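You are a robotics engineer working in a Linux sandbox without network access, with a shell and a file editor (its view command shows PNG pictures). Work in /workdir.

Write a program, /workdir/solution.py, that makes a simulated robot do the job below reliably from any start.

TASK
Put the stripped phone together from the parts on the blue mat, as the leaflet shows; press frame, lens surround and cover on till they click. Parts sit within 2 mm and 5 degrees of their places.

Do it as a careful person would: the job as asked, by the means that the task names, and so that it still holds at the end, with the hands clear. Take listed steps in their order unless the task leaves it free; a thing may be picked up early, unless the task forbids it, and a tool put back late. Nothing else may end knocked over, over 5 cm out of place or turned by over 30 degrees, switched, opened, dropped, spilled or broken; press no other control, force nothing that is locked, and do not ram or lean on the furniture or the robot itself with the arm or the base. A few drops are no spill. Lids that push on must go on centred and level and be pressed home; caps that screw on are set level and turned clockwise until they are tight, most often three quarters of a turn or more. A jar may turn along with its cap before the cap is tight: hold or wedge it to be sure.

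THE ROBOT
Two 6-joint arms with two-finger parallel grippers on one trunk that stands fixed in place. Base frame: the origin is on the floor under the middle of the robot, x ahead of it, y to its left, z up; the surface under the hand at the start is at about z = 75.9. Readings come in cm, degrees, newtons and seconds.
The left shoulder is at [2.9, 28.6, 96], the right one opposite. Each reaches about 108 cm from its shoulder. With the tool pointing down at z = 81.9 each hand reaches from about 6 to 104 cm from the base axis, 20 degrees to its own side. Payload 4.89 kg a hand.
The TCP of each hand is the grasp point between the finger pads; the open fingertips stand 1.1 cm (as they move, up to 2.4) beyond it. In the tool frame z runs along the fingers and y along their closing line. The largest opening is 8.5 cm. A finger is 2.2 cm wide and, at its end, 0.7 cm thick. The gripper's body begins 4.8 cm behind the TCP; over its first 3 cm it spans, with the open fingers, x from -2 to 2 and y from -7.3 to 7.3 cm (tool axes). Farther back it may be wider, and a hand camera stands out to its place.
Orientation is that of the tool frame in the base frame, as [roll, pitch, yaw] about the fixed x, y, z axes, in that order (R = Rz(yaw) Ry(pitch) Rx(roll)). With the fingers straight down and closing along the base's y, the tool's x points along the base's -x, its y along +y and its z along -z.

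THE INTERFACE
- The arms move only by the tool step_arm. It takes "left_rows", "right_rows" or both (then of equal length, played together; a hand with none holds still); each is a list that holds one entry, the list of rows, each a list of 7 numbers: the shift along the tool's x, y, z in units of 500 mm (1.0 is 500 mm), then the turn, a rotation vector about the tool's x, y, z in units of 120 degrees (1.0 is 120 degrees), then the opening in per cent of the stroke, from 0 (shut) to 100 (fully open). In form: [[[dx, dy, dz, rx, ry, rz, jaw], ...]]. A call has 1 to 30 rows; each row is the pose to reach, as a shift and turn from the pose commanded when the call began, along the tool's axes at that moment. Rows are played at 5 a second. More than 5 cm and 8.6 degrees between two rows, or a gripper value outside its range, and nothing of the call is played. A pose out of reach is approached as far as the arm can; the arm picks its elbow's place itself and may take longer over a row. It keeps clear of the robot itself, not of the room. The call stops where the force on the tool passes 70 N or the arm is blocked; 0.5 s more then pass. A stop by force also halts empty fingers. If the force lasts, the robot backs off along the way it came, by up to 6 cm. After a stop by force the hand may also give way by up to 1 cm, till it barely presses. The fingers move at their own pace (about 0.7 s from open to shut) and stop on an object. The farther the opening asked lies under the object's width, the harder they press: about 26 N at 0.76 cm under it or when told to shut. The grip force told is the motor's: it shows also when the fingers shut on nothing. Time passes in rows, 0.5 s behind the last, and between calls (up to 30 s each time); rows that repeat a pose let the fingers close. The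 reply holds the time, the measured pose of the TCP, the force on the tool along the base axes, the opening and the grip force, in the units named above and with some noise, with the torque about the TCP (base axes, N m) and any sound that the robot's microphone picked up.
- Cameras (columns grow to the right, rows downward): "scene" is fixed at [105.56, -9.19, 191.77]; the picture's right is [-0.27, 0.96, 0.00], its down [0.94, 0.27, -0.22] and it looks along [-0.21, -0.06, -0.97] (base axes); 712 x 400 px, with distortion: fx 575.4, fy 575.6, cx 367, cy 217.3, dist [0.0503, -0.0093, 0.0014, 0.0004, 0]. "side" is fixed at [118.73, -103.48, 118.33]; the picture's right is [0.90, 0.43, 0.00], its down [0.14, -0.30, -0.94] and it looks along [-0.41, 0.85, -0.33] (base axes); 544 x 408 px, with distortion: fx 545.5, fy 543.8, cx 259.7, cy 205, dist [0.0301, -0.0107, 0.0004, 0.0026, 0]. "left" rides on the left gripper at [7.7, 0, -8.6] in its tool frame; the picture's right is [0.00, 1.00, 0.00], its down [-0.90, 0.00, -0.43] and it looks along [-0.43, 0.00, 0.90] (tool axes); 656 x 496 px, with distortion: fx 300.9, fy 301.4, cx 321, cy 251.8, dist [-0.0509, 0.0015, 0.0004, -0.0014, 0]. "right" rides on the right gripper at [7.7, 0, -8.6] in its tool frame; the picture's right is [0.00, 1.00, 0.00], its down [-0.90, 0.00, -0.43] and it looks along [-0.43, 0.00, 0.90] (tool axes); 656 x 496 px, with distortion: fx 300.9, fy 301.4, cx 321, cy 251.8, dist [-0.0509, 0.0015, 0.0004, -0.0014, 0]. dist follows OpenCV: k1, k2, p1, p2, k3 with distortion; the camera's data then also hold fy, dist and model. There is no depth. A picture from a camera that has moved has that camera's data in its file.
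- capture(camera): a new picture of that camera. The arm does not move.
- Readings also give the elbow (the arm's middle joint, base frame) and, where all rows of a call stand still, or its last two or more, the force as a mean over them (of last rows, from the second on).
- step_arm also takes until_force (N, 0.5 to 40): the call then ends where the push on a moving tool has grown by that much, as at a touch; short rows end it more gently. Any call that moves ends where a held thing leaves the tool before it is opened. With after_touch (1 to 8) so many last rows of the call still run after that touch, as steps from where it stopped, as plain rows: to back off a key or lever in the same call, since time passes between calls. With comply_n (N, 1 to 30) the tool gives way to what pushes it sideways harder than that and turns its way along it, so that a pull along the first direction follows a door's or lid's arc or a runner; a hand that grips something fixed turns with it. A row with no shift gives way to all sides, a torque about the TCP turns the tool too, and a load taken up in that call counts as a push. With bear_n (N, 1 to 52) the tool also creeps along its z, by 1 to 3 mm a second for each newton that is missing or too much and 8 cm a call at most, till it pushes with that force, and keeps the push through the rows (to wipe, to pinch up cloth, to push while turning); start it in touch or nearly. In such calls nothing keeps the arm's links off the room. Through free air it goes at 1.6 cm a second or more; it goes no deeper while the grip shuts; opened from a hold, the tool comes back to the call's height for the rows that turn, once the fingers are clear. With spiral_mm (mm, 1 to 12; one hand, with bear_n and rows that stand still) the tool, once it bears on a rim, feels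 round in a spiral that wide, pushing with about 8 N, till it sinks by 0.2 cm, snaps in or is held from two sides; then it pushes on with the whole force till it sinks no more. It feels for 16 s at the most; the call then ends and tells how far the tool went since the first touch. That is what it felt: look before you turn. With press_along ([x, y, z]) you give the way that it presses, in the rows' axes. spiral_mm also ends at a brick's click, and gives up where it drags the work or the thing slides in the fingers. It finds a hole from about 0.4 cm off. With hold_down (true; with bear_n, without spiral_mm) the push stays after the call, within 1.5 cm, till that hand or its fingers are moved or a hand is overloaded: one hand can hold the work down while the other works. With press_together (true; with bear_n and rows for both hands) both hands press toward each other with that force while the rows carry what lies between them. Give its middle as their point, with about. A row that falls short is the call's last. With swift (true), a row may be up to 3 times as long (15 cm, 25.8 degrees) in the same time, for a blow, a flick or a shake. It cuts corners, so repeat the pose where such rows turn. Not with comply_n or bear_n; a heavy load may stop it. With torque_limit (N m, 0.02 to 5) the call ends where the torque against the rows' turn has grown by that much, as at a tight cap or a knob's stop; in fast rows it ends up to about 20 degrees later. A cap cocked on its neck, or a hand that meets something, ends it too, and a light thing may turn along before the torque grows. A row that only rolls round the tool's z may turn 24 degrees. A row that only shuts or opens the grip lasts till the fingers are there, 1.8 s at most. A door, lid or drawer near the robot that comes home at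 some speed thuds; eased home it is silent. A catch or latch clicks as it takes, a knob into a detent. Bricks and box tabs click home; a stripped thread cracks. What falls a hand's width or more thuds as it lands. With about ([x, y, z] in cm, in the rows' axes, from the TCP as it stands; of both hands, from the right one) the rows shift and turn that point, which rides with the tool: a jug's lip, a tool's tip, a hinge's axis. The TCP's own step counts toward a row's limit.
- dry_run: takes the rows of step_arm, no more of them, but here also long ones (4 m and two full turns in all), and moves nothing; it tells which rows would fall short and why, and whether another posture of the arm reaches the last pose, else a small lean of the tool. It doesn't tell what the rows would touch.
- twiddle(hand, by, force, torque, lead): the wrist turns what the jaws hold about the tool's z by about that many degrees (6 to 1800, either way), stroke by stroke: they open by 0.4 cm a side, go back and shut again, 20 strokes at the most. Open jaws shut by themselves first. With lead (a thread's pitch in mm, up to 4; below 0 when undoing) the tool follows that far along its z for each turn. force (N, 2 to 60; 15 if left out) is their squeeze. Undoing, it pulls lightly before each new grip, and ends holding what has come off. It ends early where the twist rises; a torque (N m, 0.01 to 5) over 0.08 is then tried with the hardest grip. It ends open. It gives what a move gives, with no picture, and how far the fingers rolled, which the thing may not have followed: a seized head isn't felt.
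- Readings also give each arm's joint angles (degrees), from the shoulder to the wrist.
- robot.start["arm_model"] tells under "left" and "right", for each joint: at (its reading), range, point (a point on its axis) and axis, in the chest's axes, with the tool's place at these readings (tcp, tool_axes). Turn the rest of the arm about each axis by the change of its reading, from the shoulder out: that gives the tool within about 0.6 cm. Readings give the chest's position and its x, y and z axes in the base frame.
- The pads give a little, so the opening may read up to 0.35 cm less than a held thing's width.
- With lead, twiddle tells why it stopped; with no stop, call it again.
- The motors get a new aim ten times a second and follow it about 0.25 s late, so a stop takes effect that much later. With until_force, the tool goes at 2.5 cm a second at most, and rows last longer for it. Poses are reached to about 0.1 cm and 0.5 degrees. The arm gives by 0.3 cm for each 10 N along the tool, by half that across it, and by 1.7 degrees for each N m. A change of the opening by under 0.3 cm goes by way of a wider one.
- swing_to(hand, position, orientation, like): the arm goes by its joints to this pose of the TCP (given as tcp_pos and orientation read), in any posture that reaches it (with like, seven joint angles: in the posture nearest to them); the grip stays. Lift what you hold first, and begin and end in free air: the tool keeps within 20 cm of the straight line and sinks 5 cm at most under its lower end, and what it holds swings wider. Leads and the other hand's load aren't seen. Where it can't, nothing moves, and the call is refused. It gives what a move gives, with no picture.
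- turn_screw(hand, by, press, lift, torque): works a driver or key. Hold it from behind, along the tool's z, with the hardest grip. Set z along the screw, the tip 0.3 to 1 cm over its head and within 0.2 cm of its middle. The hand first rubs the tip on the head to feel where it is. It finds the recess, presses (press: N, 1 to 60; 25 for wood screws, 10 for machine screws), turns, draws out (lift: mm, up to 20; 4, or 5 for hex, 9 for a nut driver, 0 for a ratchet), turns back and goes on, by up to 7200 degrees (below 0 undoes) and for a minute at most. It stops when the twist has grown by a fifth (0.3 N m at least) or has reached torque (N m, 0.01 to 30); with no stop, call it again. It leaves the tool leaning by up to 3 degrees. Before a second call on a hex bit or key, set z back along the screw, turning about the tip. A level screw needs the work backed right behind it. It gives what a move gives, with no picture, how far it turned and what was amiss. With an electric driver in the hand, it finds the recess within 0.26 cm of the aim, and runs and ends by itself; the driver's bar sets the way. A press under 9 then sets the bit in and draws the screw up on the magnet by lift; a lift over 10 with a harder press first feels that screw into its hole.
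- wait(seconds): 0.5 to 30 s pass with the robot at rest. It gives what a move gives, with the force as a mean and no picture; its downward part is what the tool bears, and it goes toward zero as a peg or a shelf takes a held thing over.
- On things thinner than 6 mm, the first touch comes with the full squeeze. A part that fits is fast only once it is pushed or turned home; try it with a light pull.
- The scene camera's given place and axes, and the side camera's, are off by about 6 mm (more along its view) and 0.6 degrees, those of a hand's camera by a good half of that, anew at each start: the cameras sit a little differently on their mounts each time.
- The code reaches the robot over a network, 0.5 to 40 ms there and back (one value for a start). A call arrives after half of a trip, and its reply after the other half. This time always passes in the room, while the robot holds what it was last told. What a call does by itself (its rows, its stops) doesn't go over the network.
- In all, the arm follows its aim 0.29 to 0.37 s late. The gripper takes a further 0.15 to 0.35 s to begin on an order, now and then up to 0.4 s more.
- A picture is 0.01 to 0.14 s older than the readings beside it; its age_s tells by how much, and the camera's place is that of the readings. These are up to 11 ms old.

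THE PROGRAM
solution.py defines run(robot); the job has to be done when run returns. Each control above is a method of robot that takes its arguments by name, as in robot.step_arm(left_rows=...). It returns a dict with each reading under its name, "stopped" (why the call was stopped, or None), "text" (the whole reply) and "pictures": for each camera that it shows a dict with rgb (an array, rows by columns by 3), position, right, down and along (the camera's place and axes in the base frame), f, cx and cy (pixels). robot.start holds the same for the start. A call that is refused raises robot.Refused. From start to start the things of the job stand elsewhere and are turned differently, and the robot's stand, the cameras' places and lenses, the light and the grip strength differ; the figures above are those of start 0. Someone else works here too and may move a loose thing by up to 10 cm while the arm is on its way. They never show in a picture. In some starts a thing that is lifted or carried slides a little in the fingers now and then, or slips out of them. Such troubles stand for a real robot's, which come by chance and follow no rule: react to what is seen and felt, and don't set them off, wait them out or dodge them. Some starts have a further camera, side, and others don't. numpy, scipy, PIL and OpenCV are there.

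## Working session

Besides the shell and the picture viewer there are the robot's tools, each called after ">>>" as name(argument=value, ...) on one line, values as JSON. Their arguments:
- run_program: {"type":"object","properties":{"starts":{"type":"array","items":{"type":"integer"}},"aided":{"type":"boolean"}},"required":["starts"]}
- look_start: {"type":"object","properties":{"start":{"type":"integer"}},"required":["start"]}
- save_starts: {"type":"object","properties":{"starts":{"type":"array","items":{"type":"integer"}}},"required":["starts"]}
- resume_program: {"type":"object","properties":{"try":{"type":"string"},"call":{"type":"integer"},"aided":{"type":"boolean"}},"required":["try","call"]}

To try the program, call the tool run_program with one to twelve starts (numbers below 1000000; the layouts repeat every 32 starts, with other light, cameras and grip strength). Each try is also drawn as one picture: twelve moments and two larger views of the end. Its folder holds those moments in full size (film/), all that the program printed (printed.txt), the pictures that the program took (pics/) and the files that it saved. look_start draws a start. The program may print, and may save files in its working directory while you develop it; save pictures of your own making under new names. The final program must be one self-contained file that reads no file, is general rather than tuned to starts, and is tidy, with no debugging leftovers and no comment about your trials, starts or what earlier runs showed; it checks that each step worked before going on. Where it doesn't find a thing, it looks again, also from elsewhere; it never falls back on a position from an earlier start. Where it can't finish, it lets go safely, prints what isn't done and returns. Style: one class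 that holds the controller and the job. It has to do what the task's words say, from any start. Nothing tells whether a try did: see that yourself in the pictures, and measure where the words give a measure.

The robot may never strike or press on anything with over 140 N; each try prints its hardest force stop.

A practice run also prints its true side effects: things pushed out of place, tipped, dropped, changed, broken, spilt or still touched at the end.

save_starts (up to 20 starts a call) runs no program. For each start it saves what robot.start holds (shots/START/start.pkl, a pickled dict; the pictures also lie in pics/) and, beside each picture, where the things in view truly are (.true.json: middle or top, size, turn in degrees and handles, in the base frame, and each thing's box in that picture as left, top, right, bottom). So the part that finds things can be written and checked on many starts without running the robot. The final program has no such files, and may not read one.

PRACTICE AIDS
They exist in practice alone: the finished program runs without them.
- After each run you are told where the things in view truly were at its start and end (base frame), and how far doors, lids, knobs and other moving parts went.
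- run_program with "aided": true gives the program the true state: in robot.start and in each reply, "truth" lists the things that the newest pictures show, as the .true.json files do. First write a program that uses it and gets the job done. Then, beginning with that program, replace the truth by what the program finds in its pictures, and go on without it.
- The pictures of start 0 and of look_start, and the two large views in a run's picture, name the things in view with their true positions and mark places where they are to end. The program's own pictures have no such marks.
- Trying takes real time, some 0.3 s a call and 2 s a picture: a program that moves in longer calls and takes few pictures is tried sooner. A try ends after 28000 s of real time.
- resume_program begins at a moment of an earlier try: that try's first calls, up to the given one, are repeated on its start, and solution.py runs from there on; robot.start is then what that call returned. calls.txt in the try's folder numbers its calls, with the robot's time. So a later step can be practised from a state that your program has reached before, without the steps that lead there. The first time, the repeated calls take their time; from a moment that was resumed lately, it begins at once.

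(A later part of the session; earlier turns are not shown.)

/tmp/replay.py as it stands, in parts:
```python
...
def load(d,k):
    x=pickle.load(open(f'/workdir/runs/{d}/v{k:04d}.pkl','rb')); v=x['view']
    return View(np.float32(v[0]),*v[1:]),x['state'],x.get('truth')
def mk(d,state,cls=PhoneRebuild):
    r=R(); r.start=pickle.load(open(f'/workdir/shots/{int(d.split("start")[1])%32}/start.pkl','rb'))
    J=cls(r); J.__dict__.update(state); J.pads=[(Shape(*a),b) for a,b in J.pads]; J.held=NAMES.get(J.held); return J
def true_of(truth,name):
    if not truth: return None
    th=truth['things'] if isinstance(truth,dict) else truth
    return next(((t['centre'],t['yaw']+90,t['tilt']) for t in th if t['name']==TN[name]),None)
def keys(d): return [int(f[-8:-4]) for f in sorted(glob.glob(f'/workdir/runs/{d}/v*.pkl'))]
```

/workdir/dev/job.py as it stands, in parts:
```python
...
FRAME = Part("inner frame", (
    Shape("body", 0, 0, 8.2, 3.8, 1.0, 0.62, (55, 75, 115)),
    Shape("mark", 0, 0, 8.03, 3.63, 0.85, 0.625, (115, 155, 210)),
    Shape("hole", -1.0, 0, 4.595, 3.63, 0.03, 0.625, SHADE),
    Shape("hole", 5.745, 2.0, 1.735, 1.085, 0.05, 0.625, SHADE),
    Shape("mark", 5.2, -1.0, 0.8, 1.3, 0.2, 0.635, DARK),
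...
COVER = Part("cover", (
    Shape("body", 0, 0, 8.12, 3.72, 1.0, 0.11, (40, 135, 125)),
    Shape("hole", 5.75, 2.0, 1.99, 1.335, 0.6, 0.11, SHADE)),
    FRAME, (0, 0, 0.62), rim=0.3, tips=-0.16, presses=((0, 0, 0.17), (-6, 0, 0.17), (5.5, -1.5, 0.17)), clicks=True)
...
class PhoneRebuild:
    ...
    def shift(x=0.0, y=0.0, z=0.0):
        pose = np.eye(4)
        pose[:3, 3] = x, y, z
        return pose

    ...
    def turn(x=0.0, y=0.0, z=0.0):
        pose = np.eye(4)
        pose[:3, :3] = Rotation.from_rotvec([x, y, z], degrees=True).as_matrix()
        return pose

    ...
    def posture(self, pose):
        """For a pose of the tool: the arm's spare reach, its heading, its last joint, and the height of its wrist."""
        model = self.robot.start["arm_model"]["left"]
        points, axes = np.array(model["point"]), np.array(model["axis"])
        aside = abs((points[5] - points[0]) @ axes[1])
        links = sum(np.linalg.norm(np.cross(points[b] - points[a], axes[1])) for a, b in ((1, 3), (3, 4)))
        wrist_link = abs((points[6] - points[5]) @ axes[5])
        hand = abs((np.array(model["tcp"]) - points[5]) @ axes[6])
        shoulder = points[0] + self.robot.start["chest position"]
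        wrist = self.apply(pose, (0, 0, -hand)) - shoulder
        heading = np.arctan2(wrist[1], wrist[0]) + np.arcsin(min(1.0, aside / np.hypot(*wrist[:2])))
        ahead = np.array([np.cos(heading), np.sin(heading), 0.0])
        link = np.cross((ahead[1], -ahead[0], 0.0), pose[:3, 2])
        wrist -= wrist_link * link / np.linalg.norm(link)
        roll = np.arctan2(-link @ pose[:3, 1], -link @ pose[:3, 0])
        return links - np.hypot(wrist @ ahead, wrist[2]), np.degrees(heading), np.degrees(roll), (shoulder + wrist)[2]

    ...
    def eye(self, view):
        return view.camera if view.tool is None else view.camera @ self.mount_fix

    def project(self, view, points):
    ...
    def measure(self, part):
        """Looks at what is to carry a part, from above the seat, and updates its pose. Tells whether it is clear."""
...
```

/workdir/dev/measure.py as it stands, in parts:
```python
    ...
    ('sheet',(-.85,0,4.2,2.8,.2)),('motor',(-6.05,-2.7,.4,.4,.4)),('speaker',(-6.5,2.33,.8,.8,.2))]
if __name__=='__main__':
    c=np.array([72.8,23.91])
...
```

```bash
cd /workdir; ls runs/030_start92; ls runs/030_start92/pics | head -8; ls runs/030_start92/pics | wc -l; head -5 runs/030_start92/calls.txt | cut -c1-250; cat /tmp/fin.py; cat /tmp/replay.py
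```

```text
calls.txt
film
film.png
pics
printed.txt
solution.py
000_left.json
000_left.png
000_right.json
000_right.png
000_scene.json
000_scene.png
000_side.json
000_side.png
210
1 1.2 s step_arm
2 1.2 s capture
3 1.2 s capture
4 7.4 s step_arm
5 8.5 s step_arm
import sys,glob,pickle,numpy as np
# last true pose of every part, against the chassis, from the saved views of aided runs
SEAT={'logic board':(5.745,0),'small camera':(4.875,2),'large camera':(6.625,2),'socket board':(-6.6,-0.375),'vibration motor':(-6.05,-2.69),'phone loudspeaker':(-6.6,2.32),'phone battery':(-0.85,0)}
for d in sorted(glob.glob(f'/workdir/runs/{sys.argv[1]}_start*')):
    last={}
    for f in sorted(glob.glob(d+'/v*.pkl'))[-14:]:
        t=pickle.load(open(f,'rb'))['truth']; th=t['things'] if isinstance(t,dict) else t
        cur={x['name']:x for x in th}
        if 'phone chassis' in cur: c=cur['phone chassis']['centre']
        for n in SEAT:
            if n in cur and 'phone chassis' in cur: x=cur[n]; last[n]=(np.hypot(x['centre'][0]-c[0]-SEAT[n][0],x['centre'][1]-c[1]-SEAT[n][1]),x['centre'][2],x['yaw']+90,x['tilt'])
    print(d.split('_')[-1].ljust(9),' | '.join(f'{last[n][0]:.2f} {last[n][1]} {last[n][2]:.0f} {last[n][3]}' if n in last else '?' for n in SEAT))
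import sys,pickle,glob,re,numpy as np,importlib
sys.path.insert(0,'/workdir/dev')
np.set_printoptions(suppress=True, precision=2, linewidth=200)
import job
from job import *
NAMES={p.name:p for p in (*LEAFLET,CHASSIS)}
TN={'logic board':'logic board','large camera':'large camera','small camera':'small camera','socket board':'socket board','loudspeaker':'phone loudspeaker','vibration motor':'vibration motor','battery':'phone battery','inner frame':'inner frame','lens surround':'lens surround','cover':'teal phone cover','chassis':'phone chassis'}
class R: pass
def load(d,k):
    x=pickle.load(open(f'/workdir/runs/{d}/v{k:04d}.pkl','rb')); v=x['view']
    return View(np.float32(v[0]),*v[1:]),x['state'],x.get('truth')
def mk(d,state,cls=PhoneRebuild):
    r=R(); r.start=pickle.load(open(f'/workdir/shots/{int(d.split("start")[1])%32}/start.pkl','rb'))
    J=cls(r); J.__dict__.update(state); J.pads=[(Shape(*a),b) for a,b in J.pads]; J.held=NAMES.get(J.held); return J
def true_of(truth,name):
    if not truth: return None
    th=truth['things'] if isinstance(truth,dict) else truth
    return next(((t['centre'],t['yaw']+90,t['tilt']) for t in th if t['name']==TN[name]),None)
def keys(d): return [int(f[-8:-4]) for f in sorted(glob.glob(f'/workdir/runs/{d}/v*.pkl'))]
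```

View /workdir/runs/030_start92/film.png

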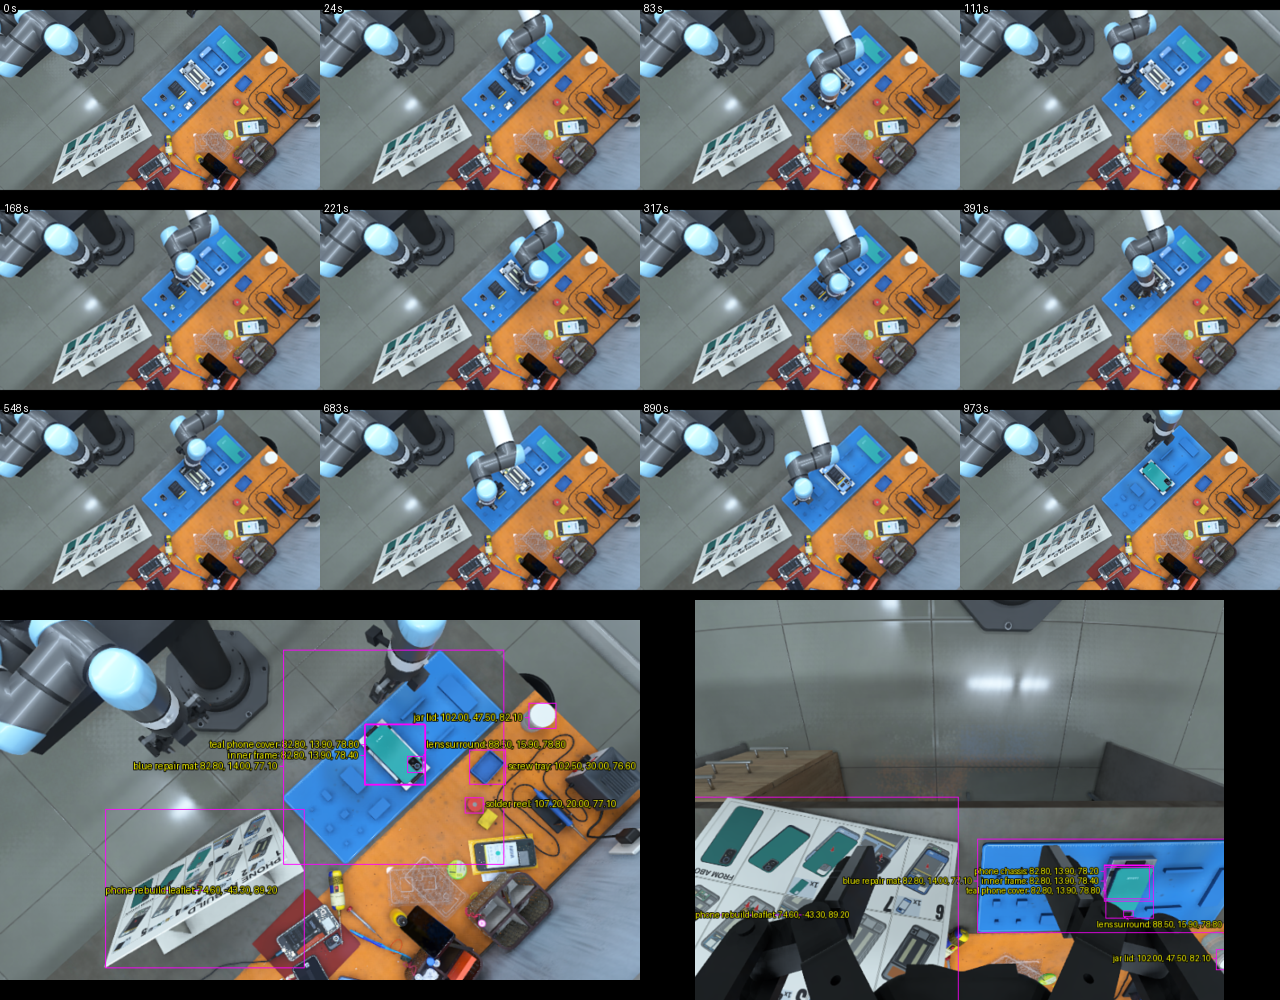

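```bash
cd /workdir; cat runs/030_start92/pics/$(ls runs/030_start92/pics | grep left.json | tail -1) | head -c 900; echo; cat > /tmp/inner.py <<'E'
import sys,glob,json,numpy as np,cv2
sys.path.insert(0,'/workdir/dev')
from job import *
P=PhoneRebuild
mount=P.shift(7.68,0,-8.58)@P.turn(y=-25.47)@P.turn(z=90)
tiles=[]
for d in sorted(glob.glob(f'/workdir/runs/{sys.argv[1]}_start*'),key=lambda s:int(s.split('start')[-1])):
    L=[]
    for f in sorted(glob.glob(d+'/pics/*_left.json')):
        j=json.load(open(f)); c=P.shift(*j['position']); c[:3,:3]=np.column_stack([j[a] for a in('right','down','along')])
        L.append((f,(c@np.linalg.inv(mount))[:3,3]))
    # measure(COVER) is the last picture at 1.5 ahead of the middle; measure(FRAME) is 0.62 lower at the same x,y
    pos=np.array([p for _,p in L])
    pick=None
    for i in range(len(L)-1,0,-1):
        m=[k for k in range(i) if np.hypot(*(pos[k]-pos[i])[:2])<0.35 and 0.4<pos[i][2]-pos[k][2]<0.9 and abs(pos[k][2]-82.9)<0.4]
        if m: pick=m[-1]; break
    im=cv2.imread(L[pick][0][:-5]+'.png')
    im=cv2.rotate(im[20:420,200:450],cv2.ROTATE_90_CLOCKWISE)
    cv2.putText(im,d.split('_')[-1]+f' pic {pick}/{len(L)}',(4,14),0,0.5,(0,255,255),1)
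    tiles.append(im)
while len(tiles)%3: tiles.append(tiles[0]*0)
cv2.imwrite('/tmp/inner.png',np.vstack([np.hstack(tiles[i:i+3]) for i in range(0,len(tiles),3)]))
E
python3 /tmp/inner.py 030
```

```text
{"position": [75.21, 13.86, 89.69], "right": [-0.0029, 1.0, 0.0036], "down": [0.9043, 0.0011, 0.4268], "along": [0.4268, 0.0046, -0.9043], "f": 300.9, "cx": 321.0, "cy": 251.8, "fy": 301.4, "dist": [-0.0509, 0.0015, 0.0004, -0.0014, 0], "model": "radial", "age_s": 0.112}
```

View /tmp/inner.png

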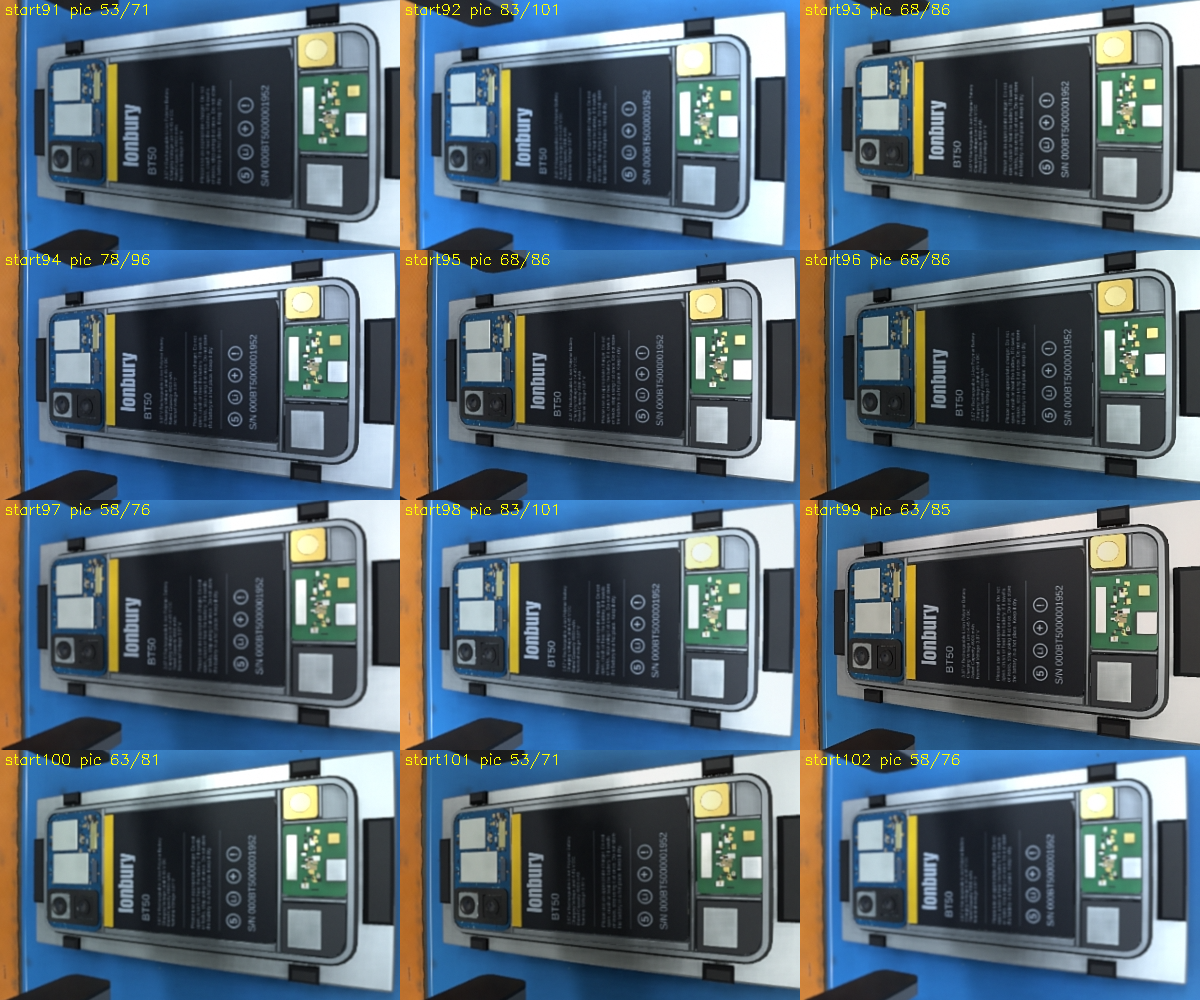

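```bash
cd /workdir; cat dev/exp_drops.py; cat dev/plan.json; echo; cat dev/dbg.py; for s in 6 22; do echo == $s; head -c 2500 runs/029_start$s/log.txt; done
```

```text
import re
PLAN = json.load(open('/workdir/dev/plan.json'))
m = re.search(r'start(\d+)', os.getcwd())
J.find_chassis(); J.survey()
if m: key = m[1]
else:
    key = min(PLAN, key=lambda k: np.hypot(*(np.array(PLAN[k]['at']) - J.mat[:2, 3])))
plan = PLAN[key]; J.say('PLAN', key, os.getcwd(), plan)
for name in plan['first']: J.install(NAMES[name])
def fetch(part):
    J.failed_grasps, J.shoved = [], []
    for k in range(20):
        if J.held: J.set_down()
        pose = J.find(part)
        if pose is None: continue
        J.poses[part.name] = pose
        if J.make_room(part, pose): continue
        if J.pick(part, pose) and J.seating() is not None:
            J.say('FETCHED after', k); return True
    J.say('FETCH FAILED'); return False
for name, drops in plan['drops']:
    part = NAMES[name]
    J.earlier = J.hold = None
    J.measure(part)
    for x, y, yaw in drops:
        if not fetch(part): break
        spot = J.mat @ J.shift(x, y, 0) @ J.turn(z=yaw)
        pts = np.vstack([J.apply(spot, J.footprint(part)), J.apply(spot, J.fingers(J.width()))])
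        spot[2, 3] = max(J.ground(pts, part, 2.5).max(), J.mat[2, 3] + PAD_LEVEL + 0.3) + 0.45
        J.travel(spot @ np.linalg.inv(J.hold))
        J.say('DROP', name, x, y, yaw, J.rel(spot)[2])
        J.let_go()
    else:
        if fetch(part):
            if J.put_in(): J.press(part); J.done.append(part.name)
    if J.held: J.set_down()
J.withdraw()
{"38": {"first": [], "drops": [["battery", [[-1.1, -5.0, 0], [-1.3, -5.6, 0], [-1.2, -4.4, 0]]]], "at": [77.8, 19.0]}, "25": {"first": [], "drops": [["battery", [[-1.1, -4.9, 0], [-1.6, -7.2, 0], [-1.4, -6.4, 0]]]], "at": [82.8, 4.0]}, "2": {"first": [], "drops": [["battery", [[-1.5, -6.9, -2], [-1.2, -5.2, 1], [-1.0, -3.8, 0]]]], "at": [77.8, 4.0]}, "3": {"first": [], "drops": [["battery", [[-1.5, -6.9, -2], [-1.3, -5.2, 0], [-1.1, -4.7, 0]]]], "at": [72.8, 9.0]}, "4": {"first": [], "drops": [["inner frame", [[0, 9.2, 0], [0, 8.2, 0], [0, 6.5, 0]]]], "at": [72.8, 9.0]}, "14": {"first": [], "drops": [["inner frame", [[0, 8.7, 0], [0, 7.6, 0], [0, 5, 0]]]], "at": [82.8, 14.0]}, "6": {"first": [], "drops": [["lens surround", [[2.5, -5.3, 0], [3.2, -4.4, 0], [2.0, -6.2, 0], [4, -2, 0]]]], "at": [77.8, 19.0]}, "8": {"first": ["inner frame"], "drops": [["cover", [[0.6, 8.2, 0], [0.6, 8.8, 0], [0.6, 7.2, 0]]]], "at": [77.8, 9.0]}, "10": {"first": ["inner frame"], "drops": [["cover", [[0.6, 8.2, 0], [0.5, 6.5, 0], [0.2, 2.5, 0]]]], "at": [82.8, 9.0]}, "11": {"first": ["inner frame"], "drops": [["lens surround", [[2.5, -5.3, 0], [3.2, -4.2, 0], [2.0, -6.0, 0], [4, -2, 0]]]], "at": [77.8, 9.0]}, "15": {"first": ["logic board"], "drops": [["small camera", [[5.6, -5.2, 0], [5.4, -4.4, 0], [5.2, -1.0, 0], [5.3, -3.6, 0]]]], "at": [77.8, 9.0]}, "22": {"first": [], "drops": [["loudspeaker", [[-4.5, -5.3, 0], [-4.8, -4.3, 0], [-5.2, -2.6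, 0], [-4.2, -6.0, 0]]]], "at": [82.8, 9.0]}}


# ======== debug wrapper (development only)
import pickle, time, json, os, sys, traceback
np.set_printoptions(suppress=True, precision=3, linewidth=220)
CFG = json.load(open('/workdir/dev/cfg.json'))
def log(*a):
    with open('log.txt', 'a') as f: f.write(' '.join(str(x) for x in a) + '\n')
class Proxy:
    def __init__(s, r): s.r = r; s.start = r.start; s.Refused = r.Refused; s.n = 0; s.last = None; s.truth = r.start.get('truth'); s.hook = None
    def __getattr__(s, name):
        f = getattr(s.r, name)
        def call(**kw):
            if s.hook and name == 'step_arm': s.hook(kw)
            out = f(**kw); s.n += 1
            if out.get('truth'): s.truth = out['truth']
            if name != 'capture':
                with open('steps.txt', 'a') as h:
                    h.write(f"{s.n} t={out.get('clock')} p={out.get('left_tcp_pos')} o={out.get('left_orientation')} F={out.get('left_mean force', out.get('left_force'))} M={out.get('left_moment')} w={out.get('left_grip_width')} g={out.get('left_finger_force')} from={np.round(s.job.aim[:3,3]-s.job.bias,2)} rows={len(kw.get('left_rows',[[]])[0])}\n")
                extra = [l for l in out['text'].split('\n') if not any(l.startswith(k) for k in ('left_', 'right_', 'clock', 'chest', 'left joints allow', "right joints allow", "head pan"))]
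                extra = ' | '.join(l for l in extra if l.strip())
                if out['stopped'] or extra: log(f'  [{s.n}] TEXT', out['stopped'], extra[:400])
            return out
        return call
NAMES = {p.name: p for p in LEAFLET}
class Debug(PhoneRebuild):
    depth = 0
    def rel(s, pose):
        return None if pose is None else (s.offset(s.mat, pose) if s.mat is not None else s.offset(np.eye(4), pose))
    def say(s, *a): log(f'[{s.robot.n}]' + ' ' * s.depth, *a)
    def look(s):
        v = s._view = super().look(); s.k = s.robot.n
        pickle.dump(dict(view=(v.rgb.astype(np.uint8), *v[1:]), state=s.state(), truth=s.robot.truth), open(f'v{s.k:04d}.pkl', 'wb'))
        if s.robot.truth and s.mat is not None:
            things = s.robot.truth['things'] if isinstance(s.robot.truth, dict) else s.robot.truth
            cur = {t['name']: (t['centre'], t.get('yaw'), t.get('tilt'), t.get('foot_top_z')) for t in things if 'size' in t}
            old = s.__dict__.setdefault('_truth', {})
            for k, t in cur.items():
                if k in old and old[k] != t: s.say('   TRUTH', k, t)
            old.update(cur)
        return v
    def state(s):
        d = {k: v for k, v in s.__dict__.items() if k not in ('robot', 'reading', 'depth', 'overview', 'earlier') and not k.startswith('_')}
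        return d | {'pads': [(tuple(a), b) for a, b in s.pads], 'held': s.held and s.held.name}
    def fit(s, part, pose, views, spread, *a, **k):
        p, share = super().fit(part, pose, views, spread, *a, **k)
        if not s.quiet: s.say(f'fit {part.name} v{s.k} n={len(views)} share={share:.2f}', s.rel(p), 'moved', s.offset(pose, p))
        s._fit = part, p, views[-1]
        return p, share
    quiet = 0
    def fit_widely(s, part, pose, views, spread):
        s.quiet += 1; p, share = super().fit_widely(part, pose, views, spread); s.quiet -= 1
        s.say(f'fitw {part.name} v{s.k} share={share:.2f}', s.rel(p), 'moved', s.offset(pose, p)); s._fit = part, p, views[-1]
        return p, share
    def reconcile(s, *a):
        r = super().reconcile(*a); s.say('fix', s.offset(np.eye(4), s.mount_fix), 'pose', s.offset(np.eye(4), r)); return r
    def mistaken(s, part, pose, merit):
        s.quiet += 1; r = super().mistaken(part, pose, merit); s.quiet -= 1
        s.say(f'VETO {merit:.2f}' if r else f'accept {merit:.2f}', s.rel(pose)); return r
    def draw(s, part=None, p=None, v=None):
        if part is None: part, p, v = s._fit
        pts = s.contour(part, p, v)[0]
        if len(pts):
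            px = s.project(v, s.apply(p, pts)); lo = np.maximum(px.min(0) - 25, 0).astype(int); hi = (px.max(0) + 25).astype(int)
            im = v.rgb[lo[1]:hi[1], lo[0]:hi[0], ::-1].astype(np.uint8); z = max(1, int(640 / max(im.shape)))
            im = cv2.resize(im, None, fx=z, fy=z, interpolation=cv2.INTER_CUBIC)
            for q in px: cv2.circle(im, tuple(np.rint(((q - lo + .5) * z - .5) * 16).astype(int).tolist()), 14, (0, 0, 255), -1, cv2.LINE_AA, 4)
            cv2.imwrite(f'f{s.k:04d}_{part.name.replace(" ", "_")}.jpg', im)
    def measure(s, part):
        r = super().measure(part); s.draw(); return r
    def check_hold(s, **k):
        r = super().check_hold(**k); s.draw(); s.say('hold', s.offset(DOWN, s.hold) if s.held else None); return r
    def locate(s, part, guess, *a):
        s.depth += 1; r = super().locate(part, guess, *a); s.depth -= 1
        if r is not None: s.draw(part, r, s._view)
        s.say('locate', part.name, '->', s.rel(r), None if r is None else r[:3, 3]); return r
    def refine(s, *a):
        s.quiet += 1; r = super().refine(*a); s.quiet -= 1; b = max(r, key=lambda f: f[0]); s.say(f'refine {b[0]:.2f}', s.rel(b[1])); return r
    def rock(s, *a):
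        s.quiet += 1; r = super().rock(*a); s.quiet -= 1; s.say(f'rock {r[0]:.2f}', s.rel(r[1])); return r
    def search(s, part, view, plane, *a, **k):
        f = super().search(part, view, plane, *a, **k)
        if s.tilt(plane) < 1: s.say(f'search {part.name}', *[f'{sc:.2f}@{s.rel(p)[[0,1,2,5]].round(1)}' for sc, p in f[:3]])
        return f
    def grasp(s, part, pose, plain=False):
        r = super().grasp(part, pose, plain)
        if not plain and not s.quiet: s.say('grasp', None if r[0] is None else (s.offset(pose, r[0] @ DOWN), round(float(r[1]), 2), round(float(r[2]), 2)))
        return r
    def make_room(s, *a):
        s.quiet += 1; r = super().make_room(*a); s.quiet -= 1
        if r: s.say('MAKE_ROOM', a[0].name, '-> True', s.rel(s.poses[a[0].name])[:2])
        return r
    def settle(s, goal, *a, **k):
        n = s.robot.n; r = super().settle(goal, *a, **k)
        s.say(f'settle x{s.robot.n-n} err', s.tool()[:3, 3] - goal[:3, 3], s.offset(goal, s.tool())[3:], f'F={s.push():.1f}'); return r
    def feel(s, lowest, force, *a, **k):
        n = s.robot.n; r = super().feel(lowest, force, *a, **k)
        s.say(f'feel({force}) {r} x{s.robot.n-n} tips={s.tip_height()-s.mat[2,3]:.3f} at', s.rel(s.tool())[:2], s.reading.get('left_mean force'), 'catches', s.catches); return r
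    def grip(s, o, *a, **k):
        r = super().grip(o, *a, **k); s.say(f'grip {o:.2f} -> {s.width()} g={s.reading["left_finger_force"]} F={s.reading.get("left_mean force")} tips={s.tip_height()-s.mat[2,3]:.3f}'); return r
    def attend(s):
        held = s.held; r = super().attend()
        if held and not s.held: s.say('!!! LOST', held.name, s.rel(s.poses[held.name]))
        return r
    def install(s, part):
        pickle.dump(dict(state=s.state(), overview=[(v.rgb.astype(np.uint8), *v[1:]) for v in s.overview], n=s.robot.n, start={k: v for k, v in s.robot.start.items() if k != 'pictures'}), open(f'state_{LEAFLET.index(part)}.pkl', 'wb'))
        s.say('=== INSTALL', part.name, 't', s.reading['clock'])
        if CFG.get('stop') == LEAFLET.index(part): return False
        return super().install(part)
def wrap(name):
    def method(s, *a, **k):
        s.depth += 1; r = getattr(super(Debug, s), name)(*a, **k); s.depth -= 1
        shown = s.rel(r) if isinstance(r, np.ndarray) and r.shape == (4, 4) else r
        s.say(name.upper(), getattr(a[0], 'name', '') if a else '', '->', shown); return r
    setattr(Debug, name, method)
for name in CFG['wrap']:
    if hasattr(PhoneRebuild, name): wrap(name)
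def run(robot):
    t = time.time(); P = Proxy(robot)
    try:
        if CFG.get('resume'):
            d = pickle.load(open(CFG['resume'], 'rb')); P.start = d['start']; P.n = d['n']
            J = Debug(P); P.job = J; J.__dict__.update(d['state']); J.pads = [(Shape(*a), b) for a, b in J.pads]; J.held = NAMES.get(J.held)
            J.overview = [View(np.float32(v[0]), *v[1:]) for v in d.get('overview', [])]
            if 'left_tcp_pos' in robot.start: J.reading = robot.start
            else: J.go()
            if CFG.get('exp'):
                exec(open(CFG['exp']).read(), globals() | {'J': J})
            else:
                for part in J.loose():
                    if not J.install(part): break
                J.withdraw()
        else:
            J = Debug(P); P.job = J
            if CFG.get('exp'): exec(open(CFG['exp']).read(), globals() | {'J': J})
            else: J.run()
    except Exception:
        log(traceback.format_exc()); print(traceback.format_exc()[-600:])
    print('calls', P.n, 'clock', J.reading['clock'], 'catches', J.catches, f'real {time.time()-t:.0f}s')
== 6
[3] search chassis 0.66@[77.3 18.6 78.1  0. ] 0.20@[60.5 10.  78.1 88. ] 0.20@[  73.7   18.6   78.1 -180. ]
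[6]  search chassis 0.71@[0.3 0.  0.  0. ] 0.17@[-3.6  0.   0.   0. ] 0.16@[ 3.9 -0.3  0.  -4. ]
[6]  fitw chassis v6 share=0.99 [ 0.368  0.008 -0.226  0.538  0.034  0.117] moved [ 0.088  0.008 -0.226  0.538  0.034  0.117]
[8]  search chassis 0.66@[ 0.6  0.  -0.2  0.1] 0.16@[ 4.3  0.3 -0.2  8.1] 0.15@[-3.3  0.  -0.2  0.1]
[8]  fitw chassis v8 share=0.98 [ 0.667  0.012 -0.235 -0.073  0.264  0.034] moved [ 0.019  0.003 -0.009 -0.072  0.264 -0.083]
[10]  search chassis 0.65@[ 0.9  0.3 -0.2  0. ] 0.21@[ 1.8  5.1 -0.2  0. ] 0.19@[ 4.6  0.3 -0.2  4. ]
[10]  fitw chassis v10 share=0.96 [ 0.856  0.305 -0.195 -0.078  0.184  0.073] moved [-0.09   0.013  0.039 -0.078  0.184  0.04 ]
[12]  search chassis 0.62@[ 0.3  0.  -0.2  0.1] 0.18@[-3.3  0.  -0.2  0.1] 0.15@[-0.3  5.3 -0.2  0.1]
[12]  fitw chassis v12 share=1.00 [ 0.416 -0.037 -0.217  0.539  0.159  0.158] moved [ 0.119 -0.061 -0.022  0.539  0.159  0.085]
[14]  search chassis 0.65@[ 0.1  0.5 -0.2  0.2] 0.18@[ 3.8  0.8 -0.2  4.2] 0.15@[-3.5  0.5 -0.2  0.2]
[14]  fitw chassis v14 share=0.99 [ 0.058  0.46  -0.221  0.241 -0.295  0.209] moved [-0.076 -0.062 -0.004  0.241 -0.295  0.051]
[16]  search chassis 0.62@[ 0.3 -0.1 -0.2  0.2] 0.20@[ 4.  -0.1 -0.2 -3.8] 0.17@[ 0.   5.5 -0.2  4.2]
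[16]  fitw chassis v16 share=1.00 [ 0.393 -0.027 -0.213  0.54   0.203  0.066] moved [ 0.053  0.072  0.008  0.541  0.202 -0.143]
[16]  fix [ 0.46  -0.021  0.125 -0.163 -0.221 -0.058] pose [77.788 19.018 77.777  0.     0.     0.071]
[22]  feel(4) True x5 tips=0.000 at [-0.388  0.293] [1.9, -0.21, 4.16] catches 0
[22] CALIBRATE  -> True
[29]  search inner frame 0.71@[ 0.  12.8 -0.8  0. ] 0.41@[ 1.4 24.3 -0.8  0. ] 0.32@[ 3.9 12.8 -0.8  0. ]
[29]  search inner frame 0.76@[-0.  12.9 -0.8  0. ] 0.33@[ 0.   0.  -0.8  0. ] 0.33@[  -4.5   12.9   -0.8 -180. ]
[29]  search inner frame 0.33@[  -7.8  -25.4   -0.8 -180. ] 0.30@[  8.4 -13.6  -0.8 -92. ] 0.29@[  -3.4  -13.1   -0.8 -180. ]
[29]  search cover 0.77@[ 1.7 24.3 -0.8  0. ] 0.43@[ 0.3 12.5 -0.8  0. ] 0.39@[  -3.4   24.3   -0.8 -180. ]
[29]  search cover 0.48@[ 0.  13.2 -0.8  0. ] 0.37@[-3.9 13.2 -0.8  0. ] 0.33@[  1.4 -12.3  -0.8  -4. ]
[29]  search cover 0.34@[  -3.4  -26.    -0.8 -180. ] 0.33@[  8.1 -20.1  -0.8  88. ] 0.30@[ -9.2 -25.7  -0.8   0. ]
[29]  search logic board 0.22@[ 6.1 12.8 -0.8  0. ] 0.18@[ 7.6 24.  -0.8  0. ] 0.16@[   5.9   16.8   -0.8 -180. ]
[29]  search logic board 0== 22
[3] search chassis 0.54@[82.4  8.8 78.1  0. ] 0.19@[65.6  8.6 78.1 88. ] 0.19@[65.8  1.  78.1 88. ]
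[6]  search chassis 0.76@[0. 0. 0. 0.] 0.17@[-3.9  0.   0.   0. ] 0.16@[ 3.6 -0.3  0.  -4. ]
[6]  fitw chassis v6 share=0.99 [ 0.198  0.01  -0.029 -0.322  0.088  0.056] moved [ 0.198  0.01  -0.029 -0.322  0.088  0.056]
[8]  search chassis 0.68@[ 0.2  0.  -0.   0.1] 0.17@[ 3.8  0.  -0.   4.1] 0.16@[-0.1  4.8 -0.   0.1]
[8]  fitw chassis v8 share=0.99 [ 0.344 -0.027 -0.049 -0.421 -0.195  0.048] moved [ 0.146 -0.037 -0.021 -0.421 -0.195 -0.009]
[10]  search chassis 0.65@[ 0.6 -0.  -0.   0. ] 0.21@[ 0.3  4.7 -0.   0. ] 0.17@[ 4.   4.7 -0.   0. ]
[10]  fitw chassis v10 share=0.98 [ 0.533  0.021 -0.026  0.029 -0.424  0.034] moved [-0.091  0.047  0.024  0.029 -0.424 -0.013]
[12]  search chassis 0.59@[-0.  0. -0.  0.] 0.18@[-3.7  0.  -0.   0. ] 0.15@[ 2.2  5.1 -0.  -4. ]
[12]  fitw chassis v12 share=1.00 [ 0.221  0.049 -0.027 -0.081  0.138  0.055] moved [ 0.248  0.028 -0.002 -0.081  0.138  0.021]
[14]  search chassis 0.64@[ 0.2  0.3 -0.   0.1] 0.19@[ 3.9  0.3 -0.  -3.9] 0.15@[-0.6 -5.  -0.  -3.9]
[14]  fitw chassis v14 share=1.00 [0.264 0.376 0.001 0.044 0.268 0.136] moved [0.043 0.048 0.028 0.044 0.268 0.081]
[16]  search chassis 0.66@[-0.   0.1  0.   0.1] 0.23@[ 3.6 -0.2  0.  -3.9] 0.16@[-3.7  0.1  0.   0.1]
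[16]  fitw chassis v16 share=1.00 [ 0.234  0.084 -0.022 -0.246  0.138  0.064] moved [ 0.25  -0.013 -0.023 -0.245  0.138 -0.072]
[16]  fix [ 0.071  0.109  0.087 -0.176  0.218  0.379] pose [82.759  9.036 78.067  0.     0.    -0.181]
[23]  feel(4) True x6 tips=0.028 at [-0.423  0.234] [-0.63, -0.03, 4.2] catches 0
[23] CALIBRATE  -> True
[30]  search inner frame 0.71@[ 0.  12.8 -0.8 -0. ] 0.42@[ 1.4 24.3 -0.8 -0. ] 0.33@[ 3.9 12.8 -0.8 -0. ]
[30]  search inner frame 0.76@[ 0.  12.9 -0.8 -0. ] 0.34@[ 0.  -0.  -0.8 -0. ] 0.31@[  -3.4  -11.8   -0.8 -180. ]
[30]  search inner frame 0.33@[ -7.8 -25.4  -0.8 180. ] 0.29@[  7.8 -13.6  -0.8  88. ] 0.27@[  7.8 -20.6  -0.8  88. ]
[30]  search cover 0.79@[ 1.7 24.3 -0.8 -0. ] 0.44@[ 0.  12.8 -0.8 -0. ] 0.39@[-2.5 24.3 -0.8 -0. ]
[30]  search cover 0.47@[ 0.3 13.2 -0.8 -0. ] 0.37@[-3.9 13.2 -0.8 -0. ] 0.33@[  1.4 -12.3  -0.8  -4. ]
[30]  search cover 0.35@[  8.1 -20.1  -0.8  88. ] 0.32@[ -3.4 -25.7  -0.8  -0. ] 0.31@[   4.5  -25.7   -0.8 -180. ]
[30]  search logic board 0.23@[ 5.9 12.8 -0.8 -0. ] 0.18@[ 7.6 24.  -0.8 -0. ] 0.18@[   5.9   16.8   -0.8 -180. ]
[30]  search logic board 0.62@[  7.8 -13.1  -0.8  -0. ] 0.20@[ 6.1 13
```

```bash
cd /workdir; cat > /tmp/crop.py <<'E'
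exec(open('/tmp/replay.py').read())
# usage: crop.py run part out k1 k2 ... : crops round the true place of the part
def crop(d,k,name,half=4.0,size=300):
    v,st,tr=load(d,k); J=mk(d,st); t=true_of(tr,name)
    if t is None: return np.zeros((size,size,3),np.uint8)
    c=J.project(v,np.array(t[0],float)); r=half*v.lens[0]/np.linalg.norm(J.eye(v)[:3,3]-t[0])
    M=np.array([[size/2/r,0,size/2-c[0]*size/2/r],[0,size/2/r,size/2-c[1]*size/2/r]])
    im=cv2.warpAffine(v.rgb.astype(np.uint8)[...,::-1],M,(size,size),flags=cv2.INTER_CUBIC)
    cv2.putText(im,f'{d[4:]} {k} y{t[1]:.0f} t{t[2]}',(3,12),0,0.45,(0,255,255),1); return im
if __name__=='__main__':
    rows=[]
    for spec in sys.argv[1:]:
        d,name,first,n=spec.split(':'); ks=[k for k in keys(d) if k>=int(first)][:int(n)]
        rows.append(np.hstack([crop(d,k,name,3.0) for k in ks]))
    cv2.imwrite('/tmp/crop.png',np.vstack(rows))
E
for s in 6 22 11; do echo == $s; grep -E "DROP|TRUTH (lens|phone loud)|locate|FETCH" runs/029_start$s/log.txt | cut -c1-150 | head -14; done
```

```text
== 6
[37] locate lens surround -> [ -4.521 -20.786  -0.82    0.      0.     -0.016] [73.293 -1.773 77.28 ]
[47]     TRUTH lens surround ([73.4, -1.9, 78.5], -90.0, 0, [78.3, 78.8])
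[47] FETCHED after 0
[48] DROP lens surround 2.5 -5.3 0 0.75
[52]     TRUTH lens surround ([80.3, 13.7, 77.5], -90.0, 48, [76.4, 78.7])
[56] locate lens surround -> None None
[68] locate lens surround -> None None
[74] locate lens surround -> None None
[80] locate lens surround -> None None
[92] locate lens surround -> None None
[98] locate lens surround -> None None
[104] locate lens surround -> None None
[116] locate lens surround -> None None
[122] locate lens surround -> None None
== 22
[38] locate loudspeaker -> [  2.589 -26.249  -0.82    0.      0.     -0.767] [ 85.265 -17.221  77.308]
[46]     TRUTH phone loudspeaker ([85.3, -17.3, 78.5], -90.0, 1, [78.3, 78.7])
[56]     TRUTH phone loudspeaker ([73.2, -1.0, 76.7], -91.0, 0, [76.5, 76.9])
[60] locate loudspeaker -> [ -9.6   -10.046  -1.62    0.     -0.     -1.048] [73.127 -0.98  76.508]
[68]     TRUTH phone loudspeaker ([73.2, -1.0, 77.7], -91.0, 1, [77.5, 78.0])
[68] FETCHED after 1
[69] DROP loudspeaker -4.5 -5.3 0 0.75
[73]     TRUTH phone loudspeaker ([78.3, 3.6, 77.4], -90.0, 48, [76.5, 78.3])
[77] locate loudspeaker -> None None
[89] locate loudspeaker -> None None
[95] locate loudspeaker -> None None
[101] locate loudspeaker -> None None
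[113] locate loudspeaker -> None None
[119] locate loudspeaker -> None None
== 11
[39] locate inner frame -> [-0.    12.788 -0.82  -0.     0.    -0.032] [77.765 21.709 77.288]
[69] locate lens surround -> [ -4.488 -20.8    -0.82    0.      0.      0.07 ] [ 73.277 -11.879  77.288]
[77]     TRUTH lens surround ([73.3, -11.8, 78.6], -90.0, 4, [78.3, 79.0])
[77] FETCHED after 0
[78] DROP lens surround 2.5 -5.3 0 1.0150166492733774
[82]     TRUTH lens surround ([80.3, 1.8, 76.7], 93.0, 180, [76.5, 77.0])
[86] locate lens surround -> None None
[98] locate lens surround -> None None
[104] locate lens surround -> None None
[110] locate lens surround -> None None
[122] locate lens surround -> None None
[128] locate lens surround -> None None
[134] locate lens surround -> None None
[146] locate lens surround -> None None
```

```bash
cd /workdir; python3 /tmp/crop.py "029_start6:lens surround:52:4" "029_start22:loudspeaker:73:4" "029_start11:lens surround:82:4"; grep -E "DROP|TRUTH (lens|phone loud)|locate.*\[|FETCH" runs/029_start11/log.txt | cut -c1-150 | tail -12;  grep -E "DROP|TRUTH (lens|phone loud)|locate.*\[|FETCH" runs/029_start6/log.txt | cut -c1-150 | tail -5
```

```text
[196] FETCHED after 0
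[197] DROP lens surround 2.0 -6.0 0 1.0150166347209506
[201]     TRUTH lens surround ([79.7, 3.0, 76.7], -90.0, 0, [76.5, 77.0])
[205] locate lens surround -> [ 1.926 -5.956 -1.62   0.     0.    -0.203] [79.691  2.965 76.488]
[215]     TRUTH lens surround ([79.7, 3.0, 77.9], -91.0, 0, [77.6, 78.1])
[215] FETCHED after 0
[216] DROP lens surround 4 -2 0 1.0150168586165336
[221]     TRUTH lens surround ([81.7, 6.9, 79.0], -90.0, 0, [78.7, 79.2])
[225] locate lens surround -> [ 3.909 -2.061  0.62   0.     0.    -0.336] [81.674  6.86  78.728]
[235]     TRUTH lens surround ([81.7, 6.9, 79.9], -90.0, 0, [79.7, 80.2])
[235] FETCHED after 0
[237]     TRUTH lens surround ([83.5, 11.0, 79.8], -90.0, 0, [79.6, 80.1])
[499] locate lens surround -> [ 2.585 -5.038 -0.805 40.541  2.574 -3.735] [80.379 13.983 77.295]
[510]     TRUTH lens surround ([80.3, 13.7, 78.5], -91.0, 48, [77.4, 79.7])
[519]     TRUTH lens surround ([67.7, 10.0, 76.7], -92.0, 0, [76.5, 77.0])
[523] locate lens surround -> [-10.151  -8.982  -1.62    0.      0.     -1.61 ] [67.648 10.023 76.48 ]
[543] FETCH FAILED
```

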